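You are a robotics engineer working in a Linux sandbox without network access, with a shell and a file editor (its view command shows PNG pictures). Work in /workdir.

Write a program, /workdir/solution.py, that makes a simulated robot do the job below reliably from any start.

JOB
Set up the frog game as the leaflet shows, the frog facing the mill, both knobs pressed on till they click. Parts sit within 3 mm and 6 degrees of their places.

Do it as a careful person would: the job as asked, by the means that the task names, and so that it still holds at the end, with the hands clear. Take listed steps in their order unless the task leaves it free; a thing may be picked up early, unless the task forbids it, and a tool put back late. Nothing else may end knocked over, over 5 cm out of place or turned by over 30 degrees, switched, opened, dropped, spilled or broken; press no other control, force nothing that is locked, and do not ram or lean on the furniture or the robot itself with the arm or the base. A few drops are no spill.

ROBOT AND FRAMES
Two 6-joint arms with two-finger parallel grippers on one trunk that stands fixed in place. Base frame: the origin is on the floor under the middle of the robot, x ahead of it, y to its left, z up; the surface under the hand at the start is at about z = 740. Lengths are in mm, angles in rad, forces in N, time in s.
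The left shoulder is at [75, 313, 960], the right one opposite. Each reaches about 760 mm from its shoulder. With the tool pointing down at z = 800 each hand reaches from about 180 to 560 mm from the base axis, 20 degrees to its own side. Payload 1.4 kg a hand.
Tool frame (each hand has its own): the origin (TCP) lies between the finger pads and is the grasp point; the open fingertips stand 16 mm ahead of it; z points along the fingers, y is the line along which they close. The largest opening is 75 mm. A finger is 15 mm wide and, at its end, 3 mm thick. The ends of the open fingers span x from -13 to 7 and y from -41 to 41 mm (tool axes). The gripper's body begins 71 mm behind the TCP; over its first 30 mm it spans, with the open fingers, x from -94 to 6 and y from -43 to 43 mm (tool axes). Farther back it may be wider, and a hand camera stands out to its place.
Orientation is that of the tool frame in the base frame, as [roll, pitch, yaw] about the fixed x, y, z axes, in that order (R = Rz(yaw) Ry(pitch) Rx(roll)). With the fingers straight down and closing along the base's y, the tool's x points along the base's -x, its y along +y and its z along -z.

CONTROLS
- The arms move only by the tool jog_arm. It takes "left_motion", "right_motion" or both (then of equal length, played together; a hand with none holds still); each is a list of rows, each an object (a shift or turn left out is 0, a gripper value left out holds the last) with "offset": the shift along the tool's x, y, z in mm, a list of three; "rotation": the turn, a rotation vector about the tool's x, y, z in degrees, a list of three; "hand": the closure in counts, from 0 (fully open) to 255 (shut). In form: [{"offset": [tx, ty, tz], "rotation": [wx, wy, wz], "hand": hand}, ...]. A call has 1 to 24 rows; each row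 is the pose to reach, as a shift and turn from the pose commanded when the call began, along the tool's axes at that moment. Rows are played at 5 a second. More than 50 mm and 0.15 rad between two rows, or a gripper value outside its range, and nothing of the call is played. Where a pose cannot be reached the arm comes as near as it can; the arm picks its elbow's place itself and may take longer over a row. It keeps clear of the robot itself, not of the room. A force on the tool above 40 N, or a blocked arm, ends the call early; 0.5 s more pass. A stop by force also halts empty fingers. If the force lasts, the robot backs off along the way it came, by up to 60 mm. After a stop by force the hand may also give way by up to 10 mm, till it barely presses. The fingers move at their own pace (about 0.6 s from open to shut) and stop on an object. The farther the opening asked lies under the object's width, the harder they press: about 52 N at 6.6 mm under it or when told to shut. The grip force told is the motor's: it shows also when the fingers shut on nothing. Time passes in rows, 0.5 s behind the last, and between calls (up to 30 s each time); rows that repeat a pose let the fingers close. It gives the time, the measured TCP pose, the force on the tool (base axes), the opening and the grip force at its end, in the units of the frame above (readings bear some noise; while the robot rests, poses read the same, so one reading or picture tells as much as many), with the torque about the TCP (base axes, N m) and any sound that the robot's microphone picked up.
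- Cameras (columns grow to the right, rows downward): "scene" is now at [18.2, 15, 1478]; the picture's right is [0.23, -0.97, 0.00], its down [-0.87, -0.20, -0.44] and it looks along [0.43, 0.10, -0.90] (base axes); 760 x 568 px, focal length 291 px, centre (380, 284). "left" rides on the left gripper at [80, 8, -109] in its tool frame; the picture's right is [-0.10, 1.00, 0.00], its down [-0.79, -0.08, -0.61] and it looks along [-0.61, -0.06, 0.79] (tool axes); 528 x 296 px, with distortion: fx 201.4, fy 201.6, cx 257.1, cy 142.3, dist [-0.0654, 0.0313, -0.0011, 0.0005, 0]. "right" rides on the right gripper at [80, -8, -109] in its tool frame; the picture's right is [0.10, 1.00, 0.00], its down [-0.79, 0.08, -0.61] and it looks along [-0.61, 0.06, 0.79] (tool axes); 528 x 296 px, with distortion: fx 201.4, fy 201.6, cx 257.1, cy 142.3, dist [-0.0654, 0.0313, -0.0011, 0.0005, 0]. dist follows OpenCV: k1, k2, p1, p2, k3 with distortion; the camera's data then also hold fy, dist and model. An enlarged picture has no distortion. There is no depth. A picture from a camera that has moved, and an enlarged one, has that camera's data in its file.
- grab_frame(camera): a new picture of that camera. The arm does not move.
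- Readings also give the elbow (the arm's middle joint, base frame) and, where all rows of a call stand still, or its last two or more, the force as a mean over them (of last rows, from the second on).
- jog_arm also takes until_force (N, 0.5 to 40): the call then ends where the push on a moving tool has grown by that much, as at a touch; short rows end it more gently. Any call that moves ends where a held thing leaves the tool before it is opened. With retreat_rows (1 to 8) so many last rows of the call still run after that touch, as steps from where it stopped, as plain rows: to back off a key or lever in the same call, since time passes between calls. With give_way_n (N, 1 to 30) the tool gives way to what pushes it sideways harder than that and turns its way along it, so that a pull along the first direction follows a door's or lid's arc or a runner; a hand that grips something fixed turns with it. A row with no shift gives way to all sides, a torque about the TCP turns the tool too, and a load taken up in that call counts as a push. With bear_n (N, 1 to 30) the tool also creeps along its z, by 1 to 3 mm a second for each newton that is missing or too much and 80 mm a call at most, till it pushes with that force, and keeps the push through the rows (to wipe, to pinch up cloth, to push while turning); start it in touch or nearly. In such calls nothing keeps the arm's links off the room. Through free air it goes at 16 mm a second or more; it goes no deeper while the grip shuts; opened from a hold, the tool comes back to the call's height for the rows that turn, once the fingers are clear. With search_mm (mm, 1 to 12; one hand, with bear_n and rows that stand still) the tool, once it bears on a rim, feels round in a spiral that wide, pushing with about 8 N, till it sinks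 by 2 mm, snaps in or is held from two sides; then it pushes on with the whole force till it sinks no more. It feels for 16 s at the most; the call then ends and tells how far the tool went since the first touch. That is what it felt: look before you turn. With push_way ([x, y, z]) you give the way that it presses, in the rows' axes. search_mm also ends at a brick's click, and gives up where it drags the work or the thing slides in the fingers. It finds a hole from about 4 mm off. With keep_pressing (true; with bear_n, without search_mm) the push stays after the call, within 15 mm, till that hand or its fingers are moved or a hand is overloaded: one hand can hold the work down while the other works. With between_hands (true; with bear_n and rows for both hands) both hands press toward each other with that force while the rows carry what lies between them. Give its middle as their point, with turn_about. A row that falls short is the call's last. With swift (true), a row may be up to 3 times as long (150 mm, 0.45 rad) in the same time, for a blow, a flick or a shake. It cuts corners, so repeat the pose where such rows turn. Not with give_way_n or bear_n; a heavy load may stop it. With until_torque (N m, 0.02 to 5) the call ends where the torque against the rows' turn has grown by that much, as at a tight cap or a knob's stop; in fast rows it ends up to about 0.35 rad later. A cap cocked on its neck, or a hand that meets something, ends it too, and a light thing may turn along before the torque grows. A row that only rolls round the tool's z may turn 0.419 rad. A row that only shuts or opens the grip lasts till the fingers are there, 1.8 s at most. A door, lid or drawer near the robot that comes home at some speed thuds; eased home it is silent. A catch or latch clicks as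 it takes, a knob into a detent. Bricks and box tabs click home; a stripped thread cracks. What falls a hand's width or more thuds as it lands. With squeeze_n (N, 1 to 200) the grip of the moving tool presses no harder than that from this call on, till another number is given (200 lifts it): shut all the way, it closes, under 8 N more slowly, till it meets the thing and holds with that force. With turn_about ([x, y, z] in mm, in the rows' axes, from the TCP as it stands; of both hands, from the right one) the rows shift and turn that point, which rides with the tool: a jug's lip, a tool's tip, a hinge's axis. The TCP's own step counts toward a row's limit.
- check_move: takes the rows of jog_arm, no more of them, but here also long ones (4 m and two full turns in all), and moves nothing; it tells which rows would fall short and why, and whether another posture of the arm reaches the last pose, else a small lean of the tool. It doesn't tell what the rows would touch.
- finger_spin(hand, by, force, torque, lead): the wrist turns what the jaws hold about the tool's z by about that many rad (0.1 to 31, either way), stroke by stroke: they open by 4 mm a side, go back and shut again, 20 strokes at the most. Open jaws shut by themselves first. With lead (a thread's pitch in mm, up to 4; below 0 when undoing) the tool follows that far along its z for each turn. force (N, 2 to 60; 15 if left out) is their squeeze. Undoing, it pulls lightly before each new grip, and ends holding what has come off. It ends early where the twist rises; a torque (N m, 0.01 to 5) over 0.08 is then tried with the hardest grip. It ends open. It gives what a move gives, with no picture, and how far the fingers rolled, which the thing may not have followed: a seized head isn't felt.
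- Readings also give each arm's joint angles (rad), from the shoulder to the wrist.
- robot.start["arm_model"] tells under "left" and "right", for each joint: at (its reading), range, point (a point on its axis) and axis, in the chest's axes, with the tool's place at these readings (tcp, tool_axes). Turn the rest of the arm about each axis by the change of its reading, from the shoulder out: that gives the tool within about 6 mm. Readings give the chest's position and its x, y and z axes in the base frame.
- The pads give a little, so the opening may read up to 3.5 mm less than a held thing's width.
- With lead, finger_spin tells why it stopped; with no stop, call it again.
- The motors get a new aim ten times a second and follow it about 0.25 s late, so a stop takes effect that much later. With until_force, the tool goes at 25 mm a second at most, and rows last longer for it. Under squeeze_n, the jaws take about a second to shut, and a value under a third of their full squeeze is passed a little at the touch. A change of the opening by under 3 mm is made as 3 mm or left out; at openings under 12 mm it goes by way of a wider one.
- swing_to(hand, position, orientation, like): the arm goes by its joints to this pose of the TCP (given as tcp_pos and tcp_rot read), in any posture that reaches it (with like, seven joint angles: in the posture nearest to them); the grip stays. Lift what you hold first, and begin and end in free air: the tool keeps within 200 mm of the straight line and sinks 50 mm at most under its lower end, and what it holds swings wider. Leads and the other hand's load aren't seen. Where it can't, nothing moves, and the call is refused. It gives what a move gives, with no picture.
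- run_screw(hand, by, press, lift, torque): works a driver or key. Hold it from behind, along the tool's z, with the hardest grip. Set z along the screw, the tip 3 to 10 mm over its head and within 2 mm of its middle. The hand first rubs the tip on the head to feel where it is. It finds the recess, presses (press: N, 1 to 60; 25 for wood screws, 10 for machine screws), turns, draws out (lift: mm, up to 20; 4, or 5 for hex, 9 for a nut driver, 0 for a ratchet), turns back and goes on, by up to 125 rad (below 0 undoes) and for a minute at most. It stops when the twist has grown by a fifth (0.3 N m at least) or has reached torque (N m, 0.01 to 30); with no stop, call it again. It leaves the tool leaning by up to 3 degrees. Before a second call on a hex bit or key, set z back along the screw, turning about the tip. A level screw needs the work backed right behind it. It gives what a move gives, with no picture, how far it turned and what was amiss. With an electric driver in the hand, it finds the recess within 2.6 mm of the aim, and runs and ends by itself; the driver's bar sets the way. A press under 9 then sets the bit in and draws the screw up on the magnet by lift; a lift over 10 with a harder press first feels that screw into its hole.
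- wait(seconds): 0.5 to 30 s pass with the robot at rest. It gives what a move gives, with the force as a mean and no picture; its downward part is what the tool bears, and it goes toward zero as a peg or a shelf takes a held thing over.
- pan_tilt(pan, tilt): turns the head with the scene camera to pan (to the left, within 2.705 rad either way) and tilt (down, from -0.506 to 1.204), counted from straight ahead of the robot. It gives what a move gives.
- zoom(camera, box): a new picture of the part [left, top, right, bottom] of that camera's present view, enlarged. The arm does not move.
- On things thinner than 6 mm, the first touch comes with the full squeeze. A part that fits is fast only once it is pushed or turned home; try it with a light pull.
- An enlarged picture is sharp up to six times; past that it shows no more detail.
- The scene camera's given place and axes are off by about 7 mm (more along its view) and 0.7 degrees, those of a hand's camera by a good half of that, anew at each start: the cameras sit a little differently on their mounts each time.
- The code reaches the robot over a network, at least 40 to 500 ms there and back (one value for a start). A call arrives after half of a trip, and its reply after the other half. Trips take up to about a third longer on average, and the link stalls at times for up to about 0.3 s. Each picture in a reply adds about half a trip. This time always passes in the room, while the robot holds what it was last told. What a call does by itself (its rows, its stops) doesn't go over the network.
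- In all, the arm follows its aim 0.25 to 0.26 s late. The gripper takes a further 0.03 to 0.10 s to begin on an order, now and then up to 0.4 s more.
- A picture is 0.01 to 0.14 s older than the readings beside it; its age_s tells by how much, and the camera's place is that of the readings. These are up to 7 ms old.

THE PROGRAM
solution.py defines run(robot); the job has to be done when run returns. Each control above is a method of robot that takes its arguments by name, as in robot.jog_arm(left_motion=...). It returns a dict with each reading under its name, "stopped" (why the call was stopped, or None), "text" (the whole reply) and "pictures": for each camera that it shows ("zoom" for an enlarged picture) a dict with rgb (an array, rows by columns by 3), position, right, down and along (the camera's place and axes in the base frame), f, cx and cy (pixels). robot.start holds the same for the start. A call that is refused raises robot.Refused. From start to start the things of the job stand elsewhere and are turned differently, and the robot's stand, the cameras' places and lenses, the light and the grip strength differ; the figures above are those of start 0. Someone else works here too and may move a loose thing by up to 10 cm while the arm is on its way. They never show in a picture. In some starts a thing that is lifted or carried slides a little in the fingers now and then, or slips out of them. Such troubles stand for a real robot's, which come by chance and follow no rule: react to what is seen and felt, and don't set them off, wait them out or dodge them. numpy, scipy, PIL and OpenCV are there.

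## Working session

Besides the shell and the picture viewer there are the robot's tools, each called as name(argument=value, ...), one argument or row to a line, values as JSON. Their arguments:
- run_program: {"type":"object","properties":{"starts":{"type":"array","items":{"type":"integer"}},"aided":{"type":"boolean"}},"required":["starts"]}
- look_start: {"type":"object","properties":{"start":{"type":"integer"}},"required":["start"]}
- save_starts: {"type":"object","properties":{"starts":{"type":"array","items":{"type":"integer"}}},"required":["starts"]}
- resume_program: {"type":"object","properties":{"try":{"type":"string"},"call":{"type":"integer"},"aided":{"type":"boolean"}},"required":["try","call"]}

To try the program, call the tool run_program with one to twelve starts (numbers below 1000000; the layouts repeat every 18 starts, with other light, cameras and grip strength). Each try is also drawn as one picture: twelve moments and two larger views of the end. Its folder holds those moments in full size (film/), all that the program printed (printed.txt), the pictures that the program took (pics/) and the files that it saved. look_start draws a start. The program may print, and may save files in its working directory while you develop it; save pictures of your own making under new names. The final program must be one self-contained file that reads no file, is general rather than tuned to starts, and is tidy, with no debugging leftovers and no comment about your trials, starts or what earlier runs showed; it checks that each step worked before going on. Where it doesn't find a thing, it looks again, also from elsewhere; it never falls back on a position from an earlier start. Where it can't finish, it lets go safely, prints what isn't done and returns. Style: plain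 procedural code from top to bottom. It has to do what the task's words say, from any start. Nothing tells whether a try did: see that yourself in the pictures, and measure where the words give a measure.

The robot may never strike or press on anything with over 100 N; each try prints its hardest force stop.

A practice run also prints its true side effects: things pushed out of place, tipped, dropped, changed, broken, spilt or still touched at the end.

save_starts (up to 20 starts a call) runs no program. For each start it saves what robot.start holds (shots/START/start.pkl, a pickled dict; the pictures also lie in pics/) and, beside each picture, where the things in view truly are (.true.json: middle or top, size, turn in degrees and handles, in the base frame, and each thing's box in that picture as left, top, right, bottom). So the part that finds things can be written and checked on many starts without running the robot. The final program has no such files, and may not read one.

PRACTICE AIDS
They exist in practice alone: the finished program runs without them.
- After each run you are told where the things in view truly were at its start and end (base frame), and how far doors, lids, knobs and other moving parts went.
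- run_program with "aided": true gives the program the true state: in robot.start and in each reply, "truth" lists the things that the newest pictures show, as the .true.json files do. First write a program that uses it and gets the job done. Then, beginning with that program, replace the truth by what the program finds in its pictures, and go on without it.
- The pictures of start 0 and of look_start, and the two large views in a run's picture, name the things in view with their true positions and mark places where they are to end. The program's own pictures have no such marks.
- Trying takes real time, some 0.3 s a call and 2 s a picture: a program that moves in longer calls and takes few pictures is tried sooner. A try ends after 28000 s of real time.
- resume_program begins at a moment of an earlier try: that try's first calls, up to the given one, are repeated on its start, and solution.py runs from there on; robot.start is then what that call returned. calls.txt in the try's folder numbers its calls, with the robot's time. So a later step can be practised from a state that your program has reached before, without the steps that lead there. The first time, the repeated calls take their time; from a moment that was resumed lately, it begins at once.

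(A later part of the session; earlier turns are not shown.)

```bash
cd /workdir; ls; wc -l src/*.py
```

```text
dev
pics
runs
shots
solution.py
src
src_014
src_018
src_019
src_020
src_021
src_023
src_mid
start0
   174 src/a_geo.py
   174 src/b_parts.py
   242 src/c_vis.py
   137 src/d_kin.py
   147 src/e_arm.py
   461 src/f_see.py
   476 src/g_plan.py
   137 src/h_board.py
   458 src/i_handle.py
   135 src/y_dev.py
   108 src/z_run.py
  2649 total
```

```bash
cd /workdir; cat src/z_run.py
```

```text
# ---------------------------------------------------------------- the job

TRIES_FOR_A_STEP = 10


def spots_to_leave(part):
    """Lists of poses in which a held part may be left, the best list first."""
    if "panel" in part["name"]:
        yield rack_poses(part)
    spots, kind = free_spots(part), part["kind"]
    for rests in (kind["rests"][:1], tipped_rests(kind), kind["rests"][1:]):
        yield table_poses(kind, spots, rests)
    for height in (0, 8, 20):
        yield table_poses(kind, spots, [shifted(grounded(kind, part["pose"]), height * Z)])


def put_down(hand):
    """Leaves the held part in the rack or on a free spot of the table, upright if the hold allows."""
    part = ARMS[hand]["part"]
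    lift = np.clip(TABLE + (135 if "panel" in part["name"] else 70) - corners_of(part)[:, 2].min(), 20, 100)
    move(hand, [shifted(tool_at(hand), lift * Z)], 6)
    end = next(filter(None, (landing(hand, frames, 30) for frames in spots_to_leave(part) if frames)), None)
    if not end:
        raise Setback("there is no place to put the %s down" % part["name"])
    set_down(hand, end, False)


def lower_in_place(hand):
    """The last way to get rid of the held part: lowers it onto whatever is below."""
    arm = ARMS[hand]
    part, opening = arm["part"], min(WIDEST, arm["width"] + 15)
    points = np.vstack([apply(part["pose"], part["kind"]["points"]), apply(tool_at(hand), hand_points(hand, opening))])
    depth = next(depth for depth in range(0, 1000, 2) if clearance(points - (depth + 2) * Z, obstacles(part)) < 1)
    move(hand, [shifted(tool_at(hand), -depth * Z)], 6)
    let_go(hand, {"opening": opening, "exit": 60 * Z})
    part["pose"] = None


def recover():
    """After a setback: puts down what a hand holds, and takes both hands out of the way."""
    hands = sorted(SIDES, key=lambda hand: (bool(ARMS[hand]["part"]), bool(ARMS[hand]["leaving"])))
    for get_rid in (put_down, put_down, put_down, lower_in_place, lower_in_place):
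        for hand in hands:
            arm = ARMS[hand]
            try:
                if arm["part"] and holds_something(hand):
                    get_rid(hand)
                elif arm["part"]:
                    arm["part"]["pose"] = None
                    arm.update(part=None, leaving={"opening": 10, "exit": 50 * Z})
                if arm["leaving"]:
                    back_off(hand)
                park(hand)
            except Exception as setback:
                log("SETBACK in recovery", setback, "" if isinstance(setback, Setback) else traceback.format_exc()[-600:])
                print("While clearing the hands:", setback)


def place_in_line(name):
    """Sorts the parts as the leaflet does. All posts are one step; those that are hard to get at come last in it."""
    return list(KINDS).index(name.replace("short", "tall")), all(part["put off"] for part in loose_parts(name))


def next_step(tries):
    """The next thing to do, as a name, a function and its arguments; None if there is nothing more that can be done."""
    steps = [("survey", survey, ())] * ("board" not in WORLD)
    steps += [("learn " + hand, learn_arm, (hand,)) for hand, arm in ARMS.items() if len(arm["sightings"]) < 4]
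    if not steps:
        look_over()
        places = sorted(open_places(), key=lambda entry: place_in_line(entry[0]))
        to_fill = [("%s at %s" % (name, place[:2, 3]), work_on, (name, place)) for name, place in places]
        lost = "search for " + ", ".join(part["name"] for part in missing_parts())
        if missing_parts() and tries.get(lost, 0) < (2 if not places or loose_parts(places[0][0]) else TRIES_FOR_A_STEP):
            steps += [(lost, search, ())]
        if to_fill and tries.get(to_fill[0][0], 0) < TRIES_FOR_A_STEP:
            steps += [("pull", fetch_board, ())] * bool(WORLD["board"][0, 3] > WORK_X + 25) + to_fill
        elif not board_is_home():
            steps += [("push", push_board, ())]
    return steps[0] if steps and tries.get(steps[0][0], 0) < TRIES_FOR_A_STEP else None


def set_up_game():
    tries, setbacks = {}, 0
    while setbacks < 25 and not any(arm["part"] for arm in ARMS.values()):
        try:
            step = next_step(tries)
            if not step:
                return
            name, work, arguments = step
            tries[name] = tries.get(name, 0) + 1
            log("STEP", name, tries[name])
            work(*arguments)
        except Exception as setback:
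            log("SETBACK", setback, "" if isinstance(setback, Setback) else traceback.format_exc()[-600:])
            print("Setback:", setback)
            setbacks += 1
            recover()
        checkpoint()


def main(robot):
    get_ready(robot)
    set_up_game()
    undone = ["a %s is not in its place" % name for name, _ in open_places()]
    undone += ["a knob has not clicked" for part in PARTS if part["name"] == "knob" and part["place"] is not None and not part["clicked"]]
    undone += ["the board is not back where it lay"] * ("board" in WORLD and not board_is_home())
    print("Not done: " + "; ".join(undone) if undone else "The frog game is set up.")
```

```bash
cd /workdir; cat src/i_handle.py
```

```text
# ---------------------------------------------------------------- taking parts and putting them down

def holds_something(hand):
    arm = ARMS[hand]
    return arm["opening"] > max(2, arm["width"] - 25)


def measure_hold(hand, watched=True):
    """Finds out from pictures how the part sits in the hand: about as before, or clearly otherwise after a slip."""
    arm = ARMS[hand]
    part = arm["part"]
    if not holds_something(hand):
        raise Setback("the %s is not in the hand" % part["name"])
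    views = [hand_view(hand, corners_of(part))] + (watched and watchers_views(corners_of(part)) or [scene_view(corners_of(part))])
    tool, wobble = tool_at(hand), 2.5 if part["name"] in ("frog", "knob", "wheel") else 0.3 if "panel" in part["name"] else 0.7
    spreads = [spread_of((1.3 * size, 1, 1.3 * size), (wobble, max(wobble, 1.5 * size), wobble), tool) for size in (1, 3, 10)]
    frame, share = fit_part(part, tool @ arm["hold"], views, spreads, tool[:3, 3])
    for swing in (-0.5, 0.5, -1, 1, -1.5, 1.5) if share < 0.5 else ():
        swung = tool @ motion((0, 0, 0, 0, swing, 0), PAD) @ arm["hold"]
        other, other_share = fit_part(part, swung, views, spreads[2:], tool[:3, 3])
        if other_share > max(0.55, share + 0.05):
            frame, share = other, other_share
    log("hold", twist_between(arm["hold"], inverse(tool) @ frame) * [1, 1, 1, 57, 57, 57])
    if share < 0.4:
        raise Setback("the %s does not sit in the hand as it should" % part["name"])
    arm["hold"], part["pose"] = inverse(tool) @ frame, frame


def lift_for(hand, frame):
    """How far the held part has to rise from this pose to be clear of all around it."""
    part = ARMS[hand]["part"]
    points, bodies = apply(frame, part["kind"]["points"]), obstacles(part)
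    return next((lift for lift in range(40, 110, 10) if clearance(points + lift * Z, bodies) > 9), 110)


def come_to(part, plan):
    """Brings the open hand to its hold on the part, looking twice on the way whether the part is still there."""
    hand, start = plan["hand"], plan["ends"][0]
    grip = start["frame"] @ plan["hold"]
    hold = inverse(part["pose"]) @ grip
    travel(hand, shifted(grip, start["exit"]), start["opening"])
    for left, step, within in ((0.4, 14, 2), (0, 8, 1.6)):
        view = hand_view(hand, corners_of(part))
        spreads = [spread_of((shift, shift, rise), (tilt, tilt, shift)) for shift, rise, tilt in ((2.5, 1.2, 0.4), (7, 3, 2))]
        seen, share = fit_part(part, part["pose"], [view], spreads)
        if left and mistaken(part, [view], share):
            raise Setback("a post was taken for one of the other length")
        if share > 0.45 and np.linalg.norm((seen - part["pose"])[:3, 3]) < 8:
            grip, part["pose"] = seen @ hold, seen
        elif left or cover(view, part, part["pose"])[1] > 0.4:
            part.update(pose=None, place=None)
            raise Setback("the %s is no longer where it was seen" % part["name"])
        ARMS[hand]["leaving"] = start
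        move(hand, [shifted(grip, left * start["exit"])], step)
        settle(hand, shifted(grip, left * start["exit"]), within)
    return grip


def grasp(part, plan):
    """Shuts the fingers on the part as planned; returns the tool's pose for that."""
    hand, grip = plan["hand"], come_to(part, plan)
    arm = ARMS[hand]
    # The shutting fingers centre the part and turn it flat; in their own plane it stays where it is.
    miss = twist_between(np.eye(4), inverse(tool_at(hand)) @ grip) * (1, 0, 1, 0, 1, 0)
    set_fingers(hand, 0)
    log("grasp", arm["opening"], plan["width"])
    if not -4.5 < arm["opening"] - plan["width"] < 6.5:
        part["unsure"] = True
        raise Setback("the fingers did not get the %s as planned" % part["name"])
    part["place"] = None
    arm.update(part=part, hold=motion(miss, np.zeros(3)) @ inverse(plan["hold"]), leaving=None,
               width=max(plan["width"], arm["opening"]))
    return grip


def take(part, plan):
    """Picks the part up and checks how it sits in the hand; if that cannot be made out, it is put back."""
    part["tried"].append((plan["hand"], plan["hold"]))
    hand, grip = plan["hand"], grasp(part, plan)
    move(hand, [shifted(grip, 12 * Z), shifted(grip, lift_for(hand, grip @ ARMS[hand]["hold"]) * Z)], 8)
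    try:
        measure_hold(hand, False)
    except Setback:
        if holds_something(hand):
            move(hand, [shifted(grip, 3 * Z)], 5)
            let_go(hand, plan["ends"][0])
            part["pose"] = None
        raise


def hand_over(giver, takings):
    """Holds the part out in mid-air and lets the other hand take it by one of these moves; returns that move."""
    arm, part = ARMS[giver], ARMS[giver]["part"]
    for _ in range(3):
        plan = plan_meeting(part, {"hand": giver, "hold": inverse(arm["hold"]), "width": arm["width"]}, takings)
        if not plan:
            raise Setback("the %s cannot be handed over as it sits in the hand" % part["name"])
        frame = plan["ends"][0]["frame"]
        log("HANDOVER", part["name"], plan["cost"], frame[:3, 3], (frame @ inverse(arm["hold"]))[:3, 2] * 10, (frame @ plan["hold"])[:3, 2] * 10, plan["hold"][:3, 3], plan["width"])
        travel(giver, tool_for(giver, frame))
        settle(giver, tool_for(giver, frame), 2)
        measure_hold(giver, False)
        if np.linalg.norm(corners_of(part) - apply(frame, part["kind"]["hull"]["corners"]), axis=1).max() < 6:
            break
    plan["ends"][0]["frame"] = part["pose"]
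    grasp(part, plan)
    arm.update(part=None, leaving=plan["release"])
    back_off(giver)
    park(giver)
    measure_hold(plan["hand"], False)
    return plan


def draw_near(part):
    """Presses on a part that no hold can get at, and draws it to a better spot."""
    plan = plan_draw(part)
    if not plan:
        part["unsure"] = True
        raise Setback("there is no way to get at the %s" % part["name"])
    log("DRAW", part["name"], part["pose"][:3, 3], plan["way"], (part["pose"] @ plan["hold"])[:3, 2] * 10)
    hand, way, tool = plan["hand"], plan["way"], shifted(come_to(part, plan), -4 * Z)
    tools = [shifted(tool, share * way) for share in np.linspace(0, 1, 10)]
    play({hand: paced(hand, [pushing(hand, tool, -4 * Z, apply(tool, 16 * Z))], 3)})
    log("pressed", tool_at(hand)[:3, 3] - tool[:3, 3])
    play({hand: paced(hand, [pushing(hand, tool, 2 * unit(way) - 4 * Z, apply(tool, 16 * Z)) for tool in tools], 8)})
    log("drawn", tool_at(hand)[:3, 3] - tools[-1][:3, 3])
    part["pose"] = shifted(part["pose"], way)
    back_off(hand)
    park(hand)
    part["pose"] = None


def tool_for(hand, frame):
    return frame @ inverse(ARMS[hand]["hold"])


def bring(hand, frame, points, within=1.0):
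    """Takes the held part straight to a pose and lets it rest there, with these points of it that near to their places."""
    move(hand, [tool_for(hand, frame)], 8)
    settle(hand, tool_for(hand, frame), within, apply(ARMS[hand]["hold"], points), 5)


def lead(hand, steps, point=ORIGIN, pace=3.0):
    """Leads the held part through pairs of a pose and the force with which a point of it is to push."""
    play({hand: paced(hand, [pushing(hand, tool_for(hand, frame), force, apply(frame, point)) for frame, force in steps], pace)})


def let_go(hand, end):
    """Eases the hand, opens it and takes it away from the part."""
    arm = ARMS[hand]
    tool = tool_at(hand)
    play({hand: paced(hand, [pushing(hand, tool)], 4)})
    arm.update(part=None, leaving=end)
    back_off(hand)


def back_off(hand):
    end, tool = ARMS[hand]["leaving"], tool_at(hand)
    set_fingers(hand, end["opening"])
    near = paced(hand, straight(hand, [shifted(tool, 0.3 * end["exit"])], tool), 7)
    play({hand: near + straight(hand, [shifted(tool, end["exit"])], shifted(tool, 0.3 * end["exit"]))})
    ARMS[hand]["leaving"] = None


def set_down(hand, end, sure=True):
    """Leaves the held part on the table, or a panel in its rack."""
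    part, frame = ARMS[hand]["part"], end["frame"]
    racked = "panel" in part["name"] and frame[2, 2] > 0.9
    travel(hand, tool_for(hand, shifted(frame, (45 if racked else 30) * Z)))
    if sure or racked:
        measure_hold(hand, False)
    if racked:
        across = WORLD["rack"][:3, 1]
        ARMS[hand].update(end=end, rise=30)
        enter(hand, shifted(frame, 27 * Z), shifted(frame, 12 * Z), ORIGIN, [shift * across for shift in (0, 2, -2, 4, -4)])
    else:
        bring(hand, shifted(frame, 5 * Z), part["kind"]["hull"]["corners"], 2)
    lead(hand, [(shifted(frame, -Z), -1.5 * Z)])
    let_go(hand, end)
    part["pose"] = frame


# ---------------------------------------------------------------- fitting parts into the game

def hover(hand, frame):
    """Carries the part to a pose near its place, sends the other hand to watch it, and looks at both."""
    arm = ARMS[hand]
    travel(hand, tool_for(hand, frame))
    tools = [tool_for(hand, shifted(arm["end"]["frame"], share * arm["rise"] * Z)) for share in (0.6, 0)]
    scenes = [(tool @ arm["hold"], view_from(hand, tool), joints_at(hand, tool)) for tool in tools]
    watch(OTHER[hand], arm["part"], scenes, [joints_at(hand, shifted(tools[1], arm["end"]["exit"]))])
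    settle(hand, tool_for(hand, frame), 2.5)
    look_again(hand)


def look_again(hand):
    before = WORLD["board"]
    if not sight_board(hand):
        follow_board()
    if np.linalg.norm((WORLD["board"] - before)[:3, 3]) > 3:
        raise Setback("the board has moved")
    measure_hold(hand)


def poise(hand, frame, points, within=1.0):
    """Lets the held part rest at a pose, and checks by sight that it has not slid in the fingers meanwhile."""
    arm = ARMS[hand]
    for _ in range(4):
        if not landing(hand, [arm["end"]["frame"]], arm["rise"], False):
            raise Setback("the %s sits askew in the hand" % arm["part"]["name"])
        bring(hand, frame, points, within)
        before = apply(arm["hold"], points)
        measure_hold(hand)
        if np.linalg.norm(apply(arm["hold"], points) - before, axis=1).max() < 1.3 * within:
            return


def miss_of(hand, frame, point=ORIGIN):
    """Where a point of the held part is, counted from where this pose of the part has it."""
    return apply(ARMS[hand]["part"]["pose"], point) - apply(frame, point)


def tilted(rim, foot, corner, shares, back=0.0, depth=0.0, twist=0.0):
    """A part's pose over its socket with one corner of its foot lowest, that far back from the socket's corner and that deep."""
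    slopes = np.multiply(shares, 0.05 + 1.4 / np.array(foot[1])) * corner
    return rim @ pose(np.r_[-back * corner, -depth]) @ motion((0, 0, 0, -slopes[1], slopes[0], twist), np.r_[corner * foot[0], 0])


def best_corners(hand, rim):
    """The foot's corners, the one first at which the arm has the most room to tilt the part."""
    arm = ARMS[hand]
    points, bodies, options = hand_points(hand, arm["opening"]), obstacles(arm["part"]), []
    for corner in np.array([(1, 1), (-1, -1), (1, -1), (-1, 1)]):
        tools = [tool_for(hand, tilted(rim, arm["part"]["kind"]["foot"], corner, 1, 3, depth)) for depth in (5, -14)]
        options.append((min(clearance(apply(tools[0], points), bodies, 10), reach(hand, np.array(tools))[1].min() / 3), corner))
    options.sort(key=lambda option: -option[0])
    log("corners", options)
    return [corner for room, corner in options if room > min(3, options[0][0] - 0.1)]


def without_lift(hand, force, point):
    """The force, with as much more downward push as keeps the soft arm from rising at this point."""
    rates = joint_rates(hand, ARMS[hand]["joints"])
    rates = rates[:3] + np.cross(rates[3:].T, point - tool_at(hand)[:3, 3]).T
    give = rates / STIFFNESS @ rates[2]
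    return force - max(0, give @ force) / give[2] * Z


def sink(hand, target, step, force, wiggle):
    """Lets the held part down to its place in steps, so that it never pushes hard; returns how far above it it rests."""
    height, stuck = miss_of(hand, target)[2], 0
    while stuck < 2 and (height > 0.8 or stuck == 0):
        frame = shifted(target, max(0, height - step) * Z)
        twists = (wiggle, -wiggle, 0) if stuck else (0,)
        lead(hand, [(frame @ pose(rotation=rot_z(twist)), -force * (1 + stuck) * Z) for twist in twists], pace=4)
        before, height = height, miss_of(hand, target)[2]
        log("sink", miss_of(hand, target), np.degrees(twist_between(target, ARMS[hand]["part"]["pose"])[3:]), ARMS[hand]["force"])
        stuck = stuck + 1 if before - height < 1.2 or height < 0.8 else 0
    lead(hand, [(shifted(target, max(0, height) * Z), -0.7 * Z)])
    measure_hold(hand)
    log("rests", miss_of(hand, target), np.degrees(twist_between(target, ARMS[hand]["part"]["pose"])[3:]))
    return miss_of(hand, target)[2]


def into_socket(hand, target):
    """Dips one corner of the foot into the socket, slides it against both walls there, and rights the part as it sinks."""
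    foot = ARMS[hand]["part"]["kind"]["foot"]
    rim = shifted(target, (WORLD["board"][2, 3] - target[2, 3]) * Z)
    corners = best_corners(hand, rim)
    dip = min((0.05 + 1.4 / size) * (size - 2.5) for size in foot[1])
    hover(hand, tilted(rim, foot, corners[0], 1, 3, -14))
    for corner in (corners * 4)[:4]:
        point, walls, away = np.r_[corner * foot[0], 0], rim[:3, :2] * corner, -0.025 * corner[0] * corner[1]
        poise(hand, tilted(rim, foot, corner, 1, 3, -4), [point, -point])
        log("dip", corner, miss_of(hand, rim, point))
        for deeper in (0, 1.5, 3):
            if miss_of(hand, rim, point)[2] > 1.2 - dip:
                lead(hand, [(tilted(rim, foot, corner, 1, 3, dip + deeper), -0.8 * Z)])
                log("dipped", miss_of(hand, rim, point))
        # Each step: the shares of the tilt, how much deeper, the twist, and the pushes toward both walls and down.
        into_corner = [(1, 0, 0, 0, 0, 0.8), (1, 0, 0, 2.6, 0.5, 0.8), (1, 0, 0, 0.8, 2.6, 0.8), (1, 0.5, 0, 2.4, 0.8, 1.2), (1, 2, 0, 0.8, 0.8, 2)]
        along_wall = [((1, 0), 0, away, 0.3, 0.7, 1), ((1, 0), 1, away, 0.3, 0.3, 1.5), ((1, 0), 1, -away, 1.5, 0.3, 1.5), ((1, 0), 2, 0, 0.7, 0, 2)]
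        for steps in (into_corner, along_wall):
            depth = max(dip - 1, -miss_of(hand, rim, point)[2])
            if steps is into_corner or depth < dip + 2.5 or foot[1][1] < 2 * foot[0][1]:
                lead(hand, [(tilted(rim, foot, corner, shares, 0, depth + deeper, twist),
                             without_lift(hand, walls @ push - down * Z, apply(rim, point)))
                            for shares, deeper, twist, *push, down in steps], point)
                log("slid", miss_of(hand, rim, point), np.degrees(twist_between(rim, ARMS[hand]["part"]["pose"])[3:]))
        if sink(hand, target, 3.5, 2.5, 0.03) < 3:
            return
        lead(hand, [(ARMS[hand]["part"]["pose"], 0 * Z), (shifted(rim, 8 * Z), 0 * Z)], pace=5)
        look_again(hand)
    raise Setback("the %s does not go into its socket" % ARMS[hand]["part"]["name"])


def enter(hand, above, below, point, nudges):
    """Lowers the held part lightly from one pose to another till a point of it gets there, if need be a little aside."""
    for nudge in nudges:
        poise(hand, shifted(above, nudge), [point], 0.9)
        log("above", nudge, miss_of(hand, above, point))
        lead(hand, [(shifted(below, nudge), -0.5 * Z)], point, 2.0)
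        log("below", miss_of(hand, below, point))
        measure_hold(hand)
        log("below", miss_of(hand, below, point))
        miss = miss_of(hand, below, point)
        if miss[2] < 0.45 * (apply(above, point) - apply(below, point))[2] and np.linalg.norm(miss[:2]) < 4:
            return
        lead(hand, [(shifted(above, nudge), 0 * Z)])
        look_again(hand)
    raise Setback("the %s does not go in" % ARMS[hand]["part"]["name"])


def rest_on(hand, target, step, force, within):
    if sink(hand, target, step, force, 0.01) > within:
        raise Setback("the %s does not go all the way down" % ARMS[hand]["part"]["name"])


def into_forks(hand, target):
    hover(hand, shifted(target, 34 * Z))
    poise(hand, shifted(target, 28 * Z), [ORIGIN], 0.9)
    across = WORLD["board"][:3, 1]
    enter(hand, shifted(target, 18 * Z), shifted(target, 7 * Z), ORIGIN, [0 * across, 0 * across, 1.5 * across, -1.5 * across])
    rest_on(hand, target, 4, 1, 3.5)


def into_grooves(hand, target):
    """Sets a panel's ends into their posts' grooves, one after the other, and lets it down."""
    back = ARMS[hand]["part"]["name"] == "back panel"
    end = 135 * Y * np.sign(tool_for(hand, np.eye(4))[1, 0]) * -1 if back else 95 * X
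    along = target[:3, :3] @ unit(end)
    across, tops = np.cross(Z, along), np.array([TALL, TALL if back else SHORT]) - POST_DEPTH

    def held(first, second, shift):
        slope = (second - first) / (2 * np.linalg.norm(end))
        return motion(np.r_[first * Z + shift * along, slope * across], apply(target, end)) @ target

    high = max(tops[0] + 3, tops[1] + 17)
    hover(hand, held(tops[0] + 15, high + 12, -2))
    enter(hand, held(tops[0] + 3, high, -2), held(tops[0] - 6, high - 9, -2), end,
          [0 * across, 0 * across, 1.5 * across, -1.5 * across, -1.5 * along])
    low = min(tops[0] - 8, tops[1] + 3)
    move(hand, [tool_for(hand, held(low + 2, tops[1] + 5, 0))], 5)
    look_again(hand)
    enter(hand, held(low, tops[1] + 3, 0.8), held(low - 5, tops[1] - 6, 0.8), -end,
          [0 * along, 1.2 * along, along + 1.5 * across, along - 1.5 * across, 2.5 * along])
    rest_on(hand, target, 10, 1.5, 7)


def press_home(hand, seat):
    """Presses the held knob down ever harder till it clicks; returns whether it did."""
    WORLD["heard"] = ""
    for force in (4, 10, 15, 20, 25, 30, 34):
        try:
            lead(hand, [(seat, -force * Z)], pace=2.5)
        except Setback:
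            break
        log("press", force, miss_of(hand, seat), np.degrees(twist_between(seat, ARMS[hand]["part"]["pose"])[3:]), ARMS[hand]["force"])
        if WORLD["heard"] or np.linalg.norm(miss_of(hand, seat)) > 6 + force:
            break
    lead(hand, [(seat, -3 * Z), (seat, -Z)], pace=2.5)
    return "snap" in WORLD["heard"] or "click" in WORLD["heard"]


def onto_peg(hand, target):
    """Sets the knob on its post's peg and presses it home. Once it is down it is not lifted: it would take the post along."""
    knob = ARMS[hand]["part"]
    hover(hand, shifted(target, 26 * Z))
    post = min((part for part in PARTS if part["name"] == "tall post" and part["place"] is not None),
               key=lambda part: np.linalg.norm(part["pose"][:3, 3] - target[:3, 3]))
    top = apply(post["pose"], box((-12, 12), (-12, 12), (TALL - 35, TALL + 12)))
    views = watchers_views(top) + [hand_view(hand, top)]
    seen, share = fit_part(post, post["pose"], views, [spread_of(1.5, 0.7)], target[:3, 3])
    log("peg", apply(seen, TALL * Z) - target[:3, 3])
    seat = shifted(target, apply(seen, TALL * Z) - target[:3, 3]) if share > 0.5 else target
    enter(hand, shifted(seat, 14 * Z), shifted(seat, 4 * Z), ORIGIN, [ORIGIN, ORIGIN] + [1.2 * way for way in (X, Y, -X, -Y)])
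    for _ in range(2):
        if not knob["clicked"]:
            knob["clicked"] = press_home(hand, seat)
    if not knob["clicked"]:
        measure_hold(hand)
        if np.linalg.norm(miss_of(hand, seat)) > 4:
            raise Setback("the knob does not go onto its peg")


FITTINGS = {"wheel": (into_forks, 38), "back panel": (into_grooves, 108), "side panel": (into_grooves, 102), "knob": (onto_peg, 27)}


def choose_part(name, place):
    """The loose part for a place, freshly measured: one that was handled before, else the nearest; last one that was put off."""
    parts = loose_parts(name)
    if not parts:
        raise Setback("no %s is to be seen" % name)
    part = min(parts, key=lambda part: (part["put off"], not part["chosen"], np.linalg.norm((part["pose"] - WORLD["board"] @ place)[:3, 3])))
    part["chosen"] = True
    if part["unsure"]:
        inspect(part)
    elif not look_closer(part):
        part["pose"] = None
    if part["pose"] is None:
        raise Setback("the %s is no longer where it was seen" % name)
    return part


def work_on(name, place):
    """One move toward filling a place of the game: a part goes into it, or is set down where it can be taken better."""
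    fitting, rise = FITTINGS.get(name, (into_socket, 35))
    part = choose_part(name, place)
    if part["place"] is not None:
        return
    plan = plan_move(part, WORLD["board"] @ place, rise)
    if not plan:
        if part["put off"]:
            draw_near(part)
        part["put off"] = True
        return
    log("PLAN", name, plan["hand"], plan["cost"], plan["final"], plan["width"], plan["hold"][:3, 3], plan["hold"][:3, 2] * 10, [e["opening"] for e in plan["ends"]], "takings" in plan)
    take(part, plan)
    if "takings" in plan:
        plan.update(hand_over(plan["hand"], plan["takings"]))
    hand = plan["hand"]
    end = landing(hand, [plan["ends"][1]["frame"]], rise if plan["final"] else 30)
    if not end:
        raise Setback("the %s sits askew in the hand" % name)
    if plan["final"]:
        ARMS[hand].update(end=end, rise=rise)
        fitting(hand, end["frame"])
        let_go(hand, landing(hand, [end["frame"]], 0, False) or end)
        part.update(pose=end["frame"], place=place)
    else:
        set_down(hand, end)
        part["tried"].pop()
    park(hand)
    follow_board()
    if ARMS[OTHER[hand]]["watching"]:
        sight_board(OTHER[hand])
    if np.abs(part["pose"][2, :3]).max() < 0.999 or not look_closer(part):
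        part.update(pose=None, place=None)
    log("DONE", name, part["place"] is not None, part["pose"] is not None)
    park(OTHER[hand])


def fetch_board():
    """Sets aside the parts that lie where the board is to slide, and draws it near."""
    length = WORLD["board"][0, 3] - WORK_X
    swept = (solid([box((-BOARD_HALF[0] - length - 25, BOARD_HALF[0]), (-BOARD_HALF[1] - 5, BOARD_HALF[1] + 5), (-40, 40))], 60), WORLD["board"])
    for part in known_parts():
        if part["place"] is None and clearance(apply(part["pose"], part["kind"]["points"]), [swept], 25, 0) < 10:
            plan = plan_aside(part, [swept])
            if not plan:
                raise Setback("the %s is in the board's way and cannot be moved" % part["name"])
            log("ASIDE", part["name"], plan["ends"][1]["frame"][:3, 3])
            take(part, plan)
            set_down(plan["hand"], plan["ends"][1])
            part["tried"].pop()
            park(plan["hand"])
    pull_board()
```

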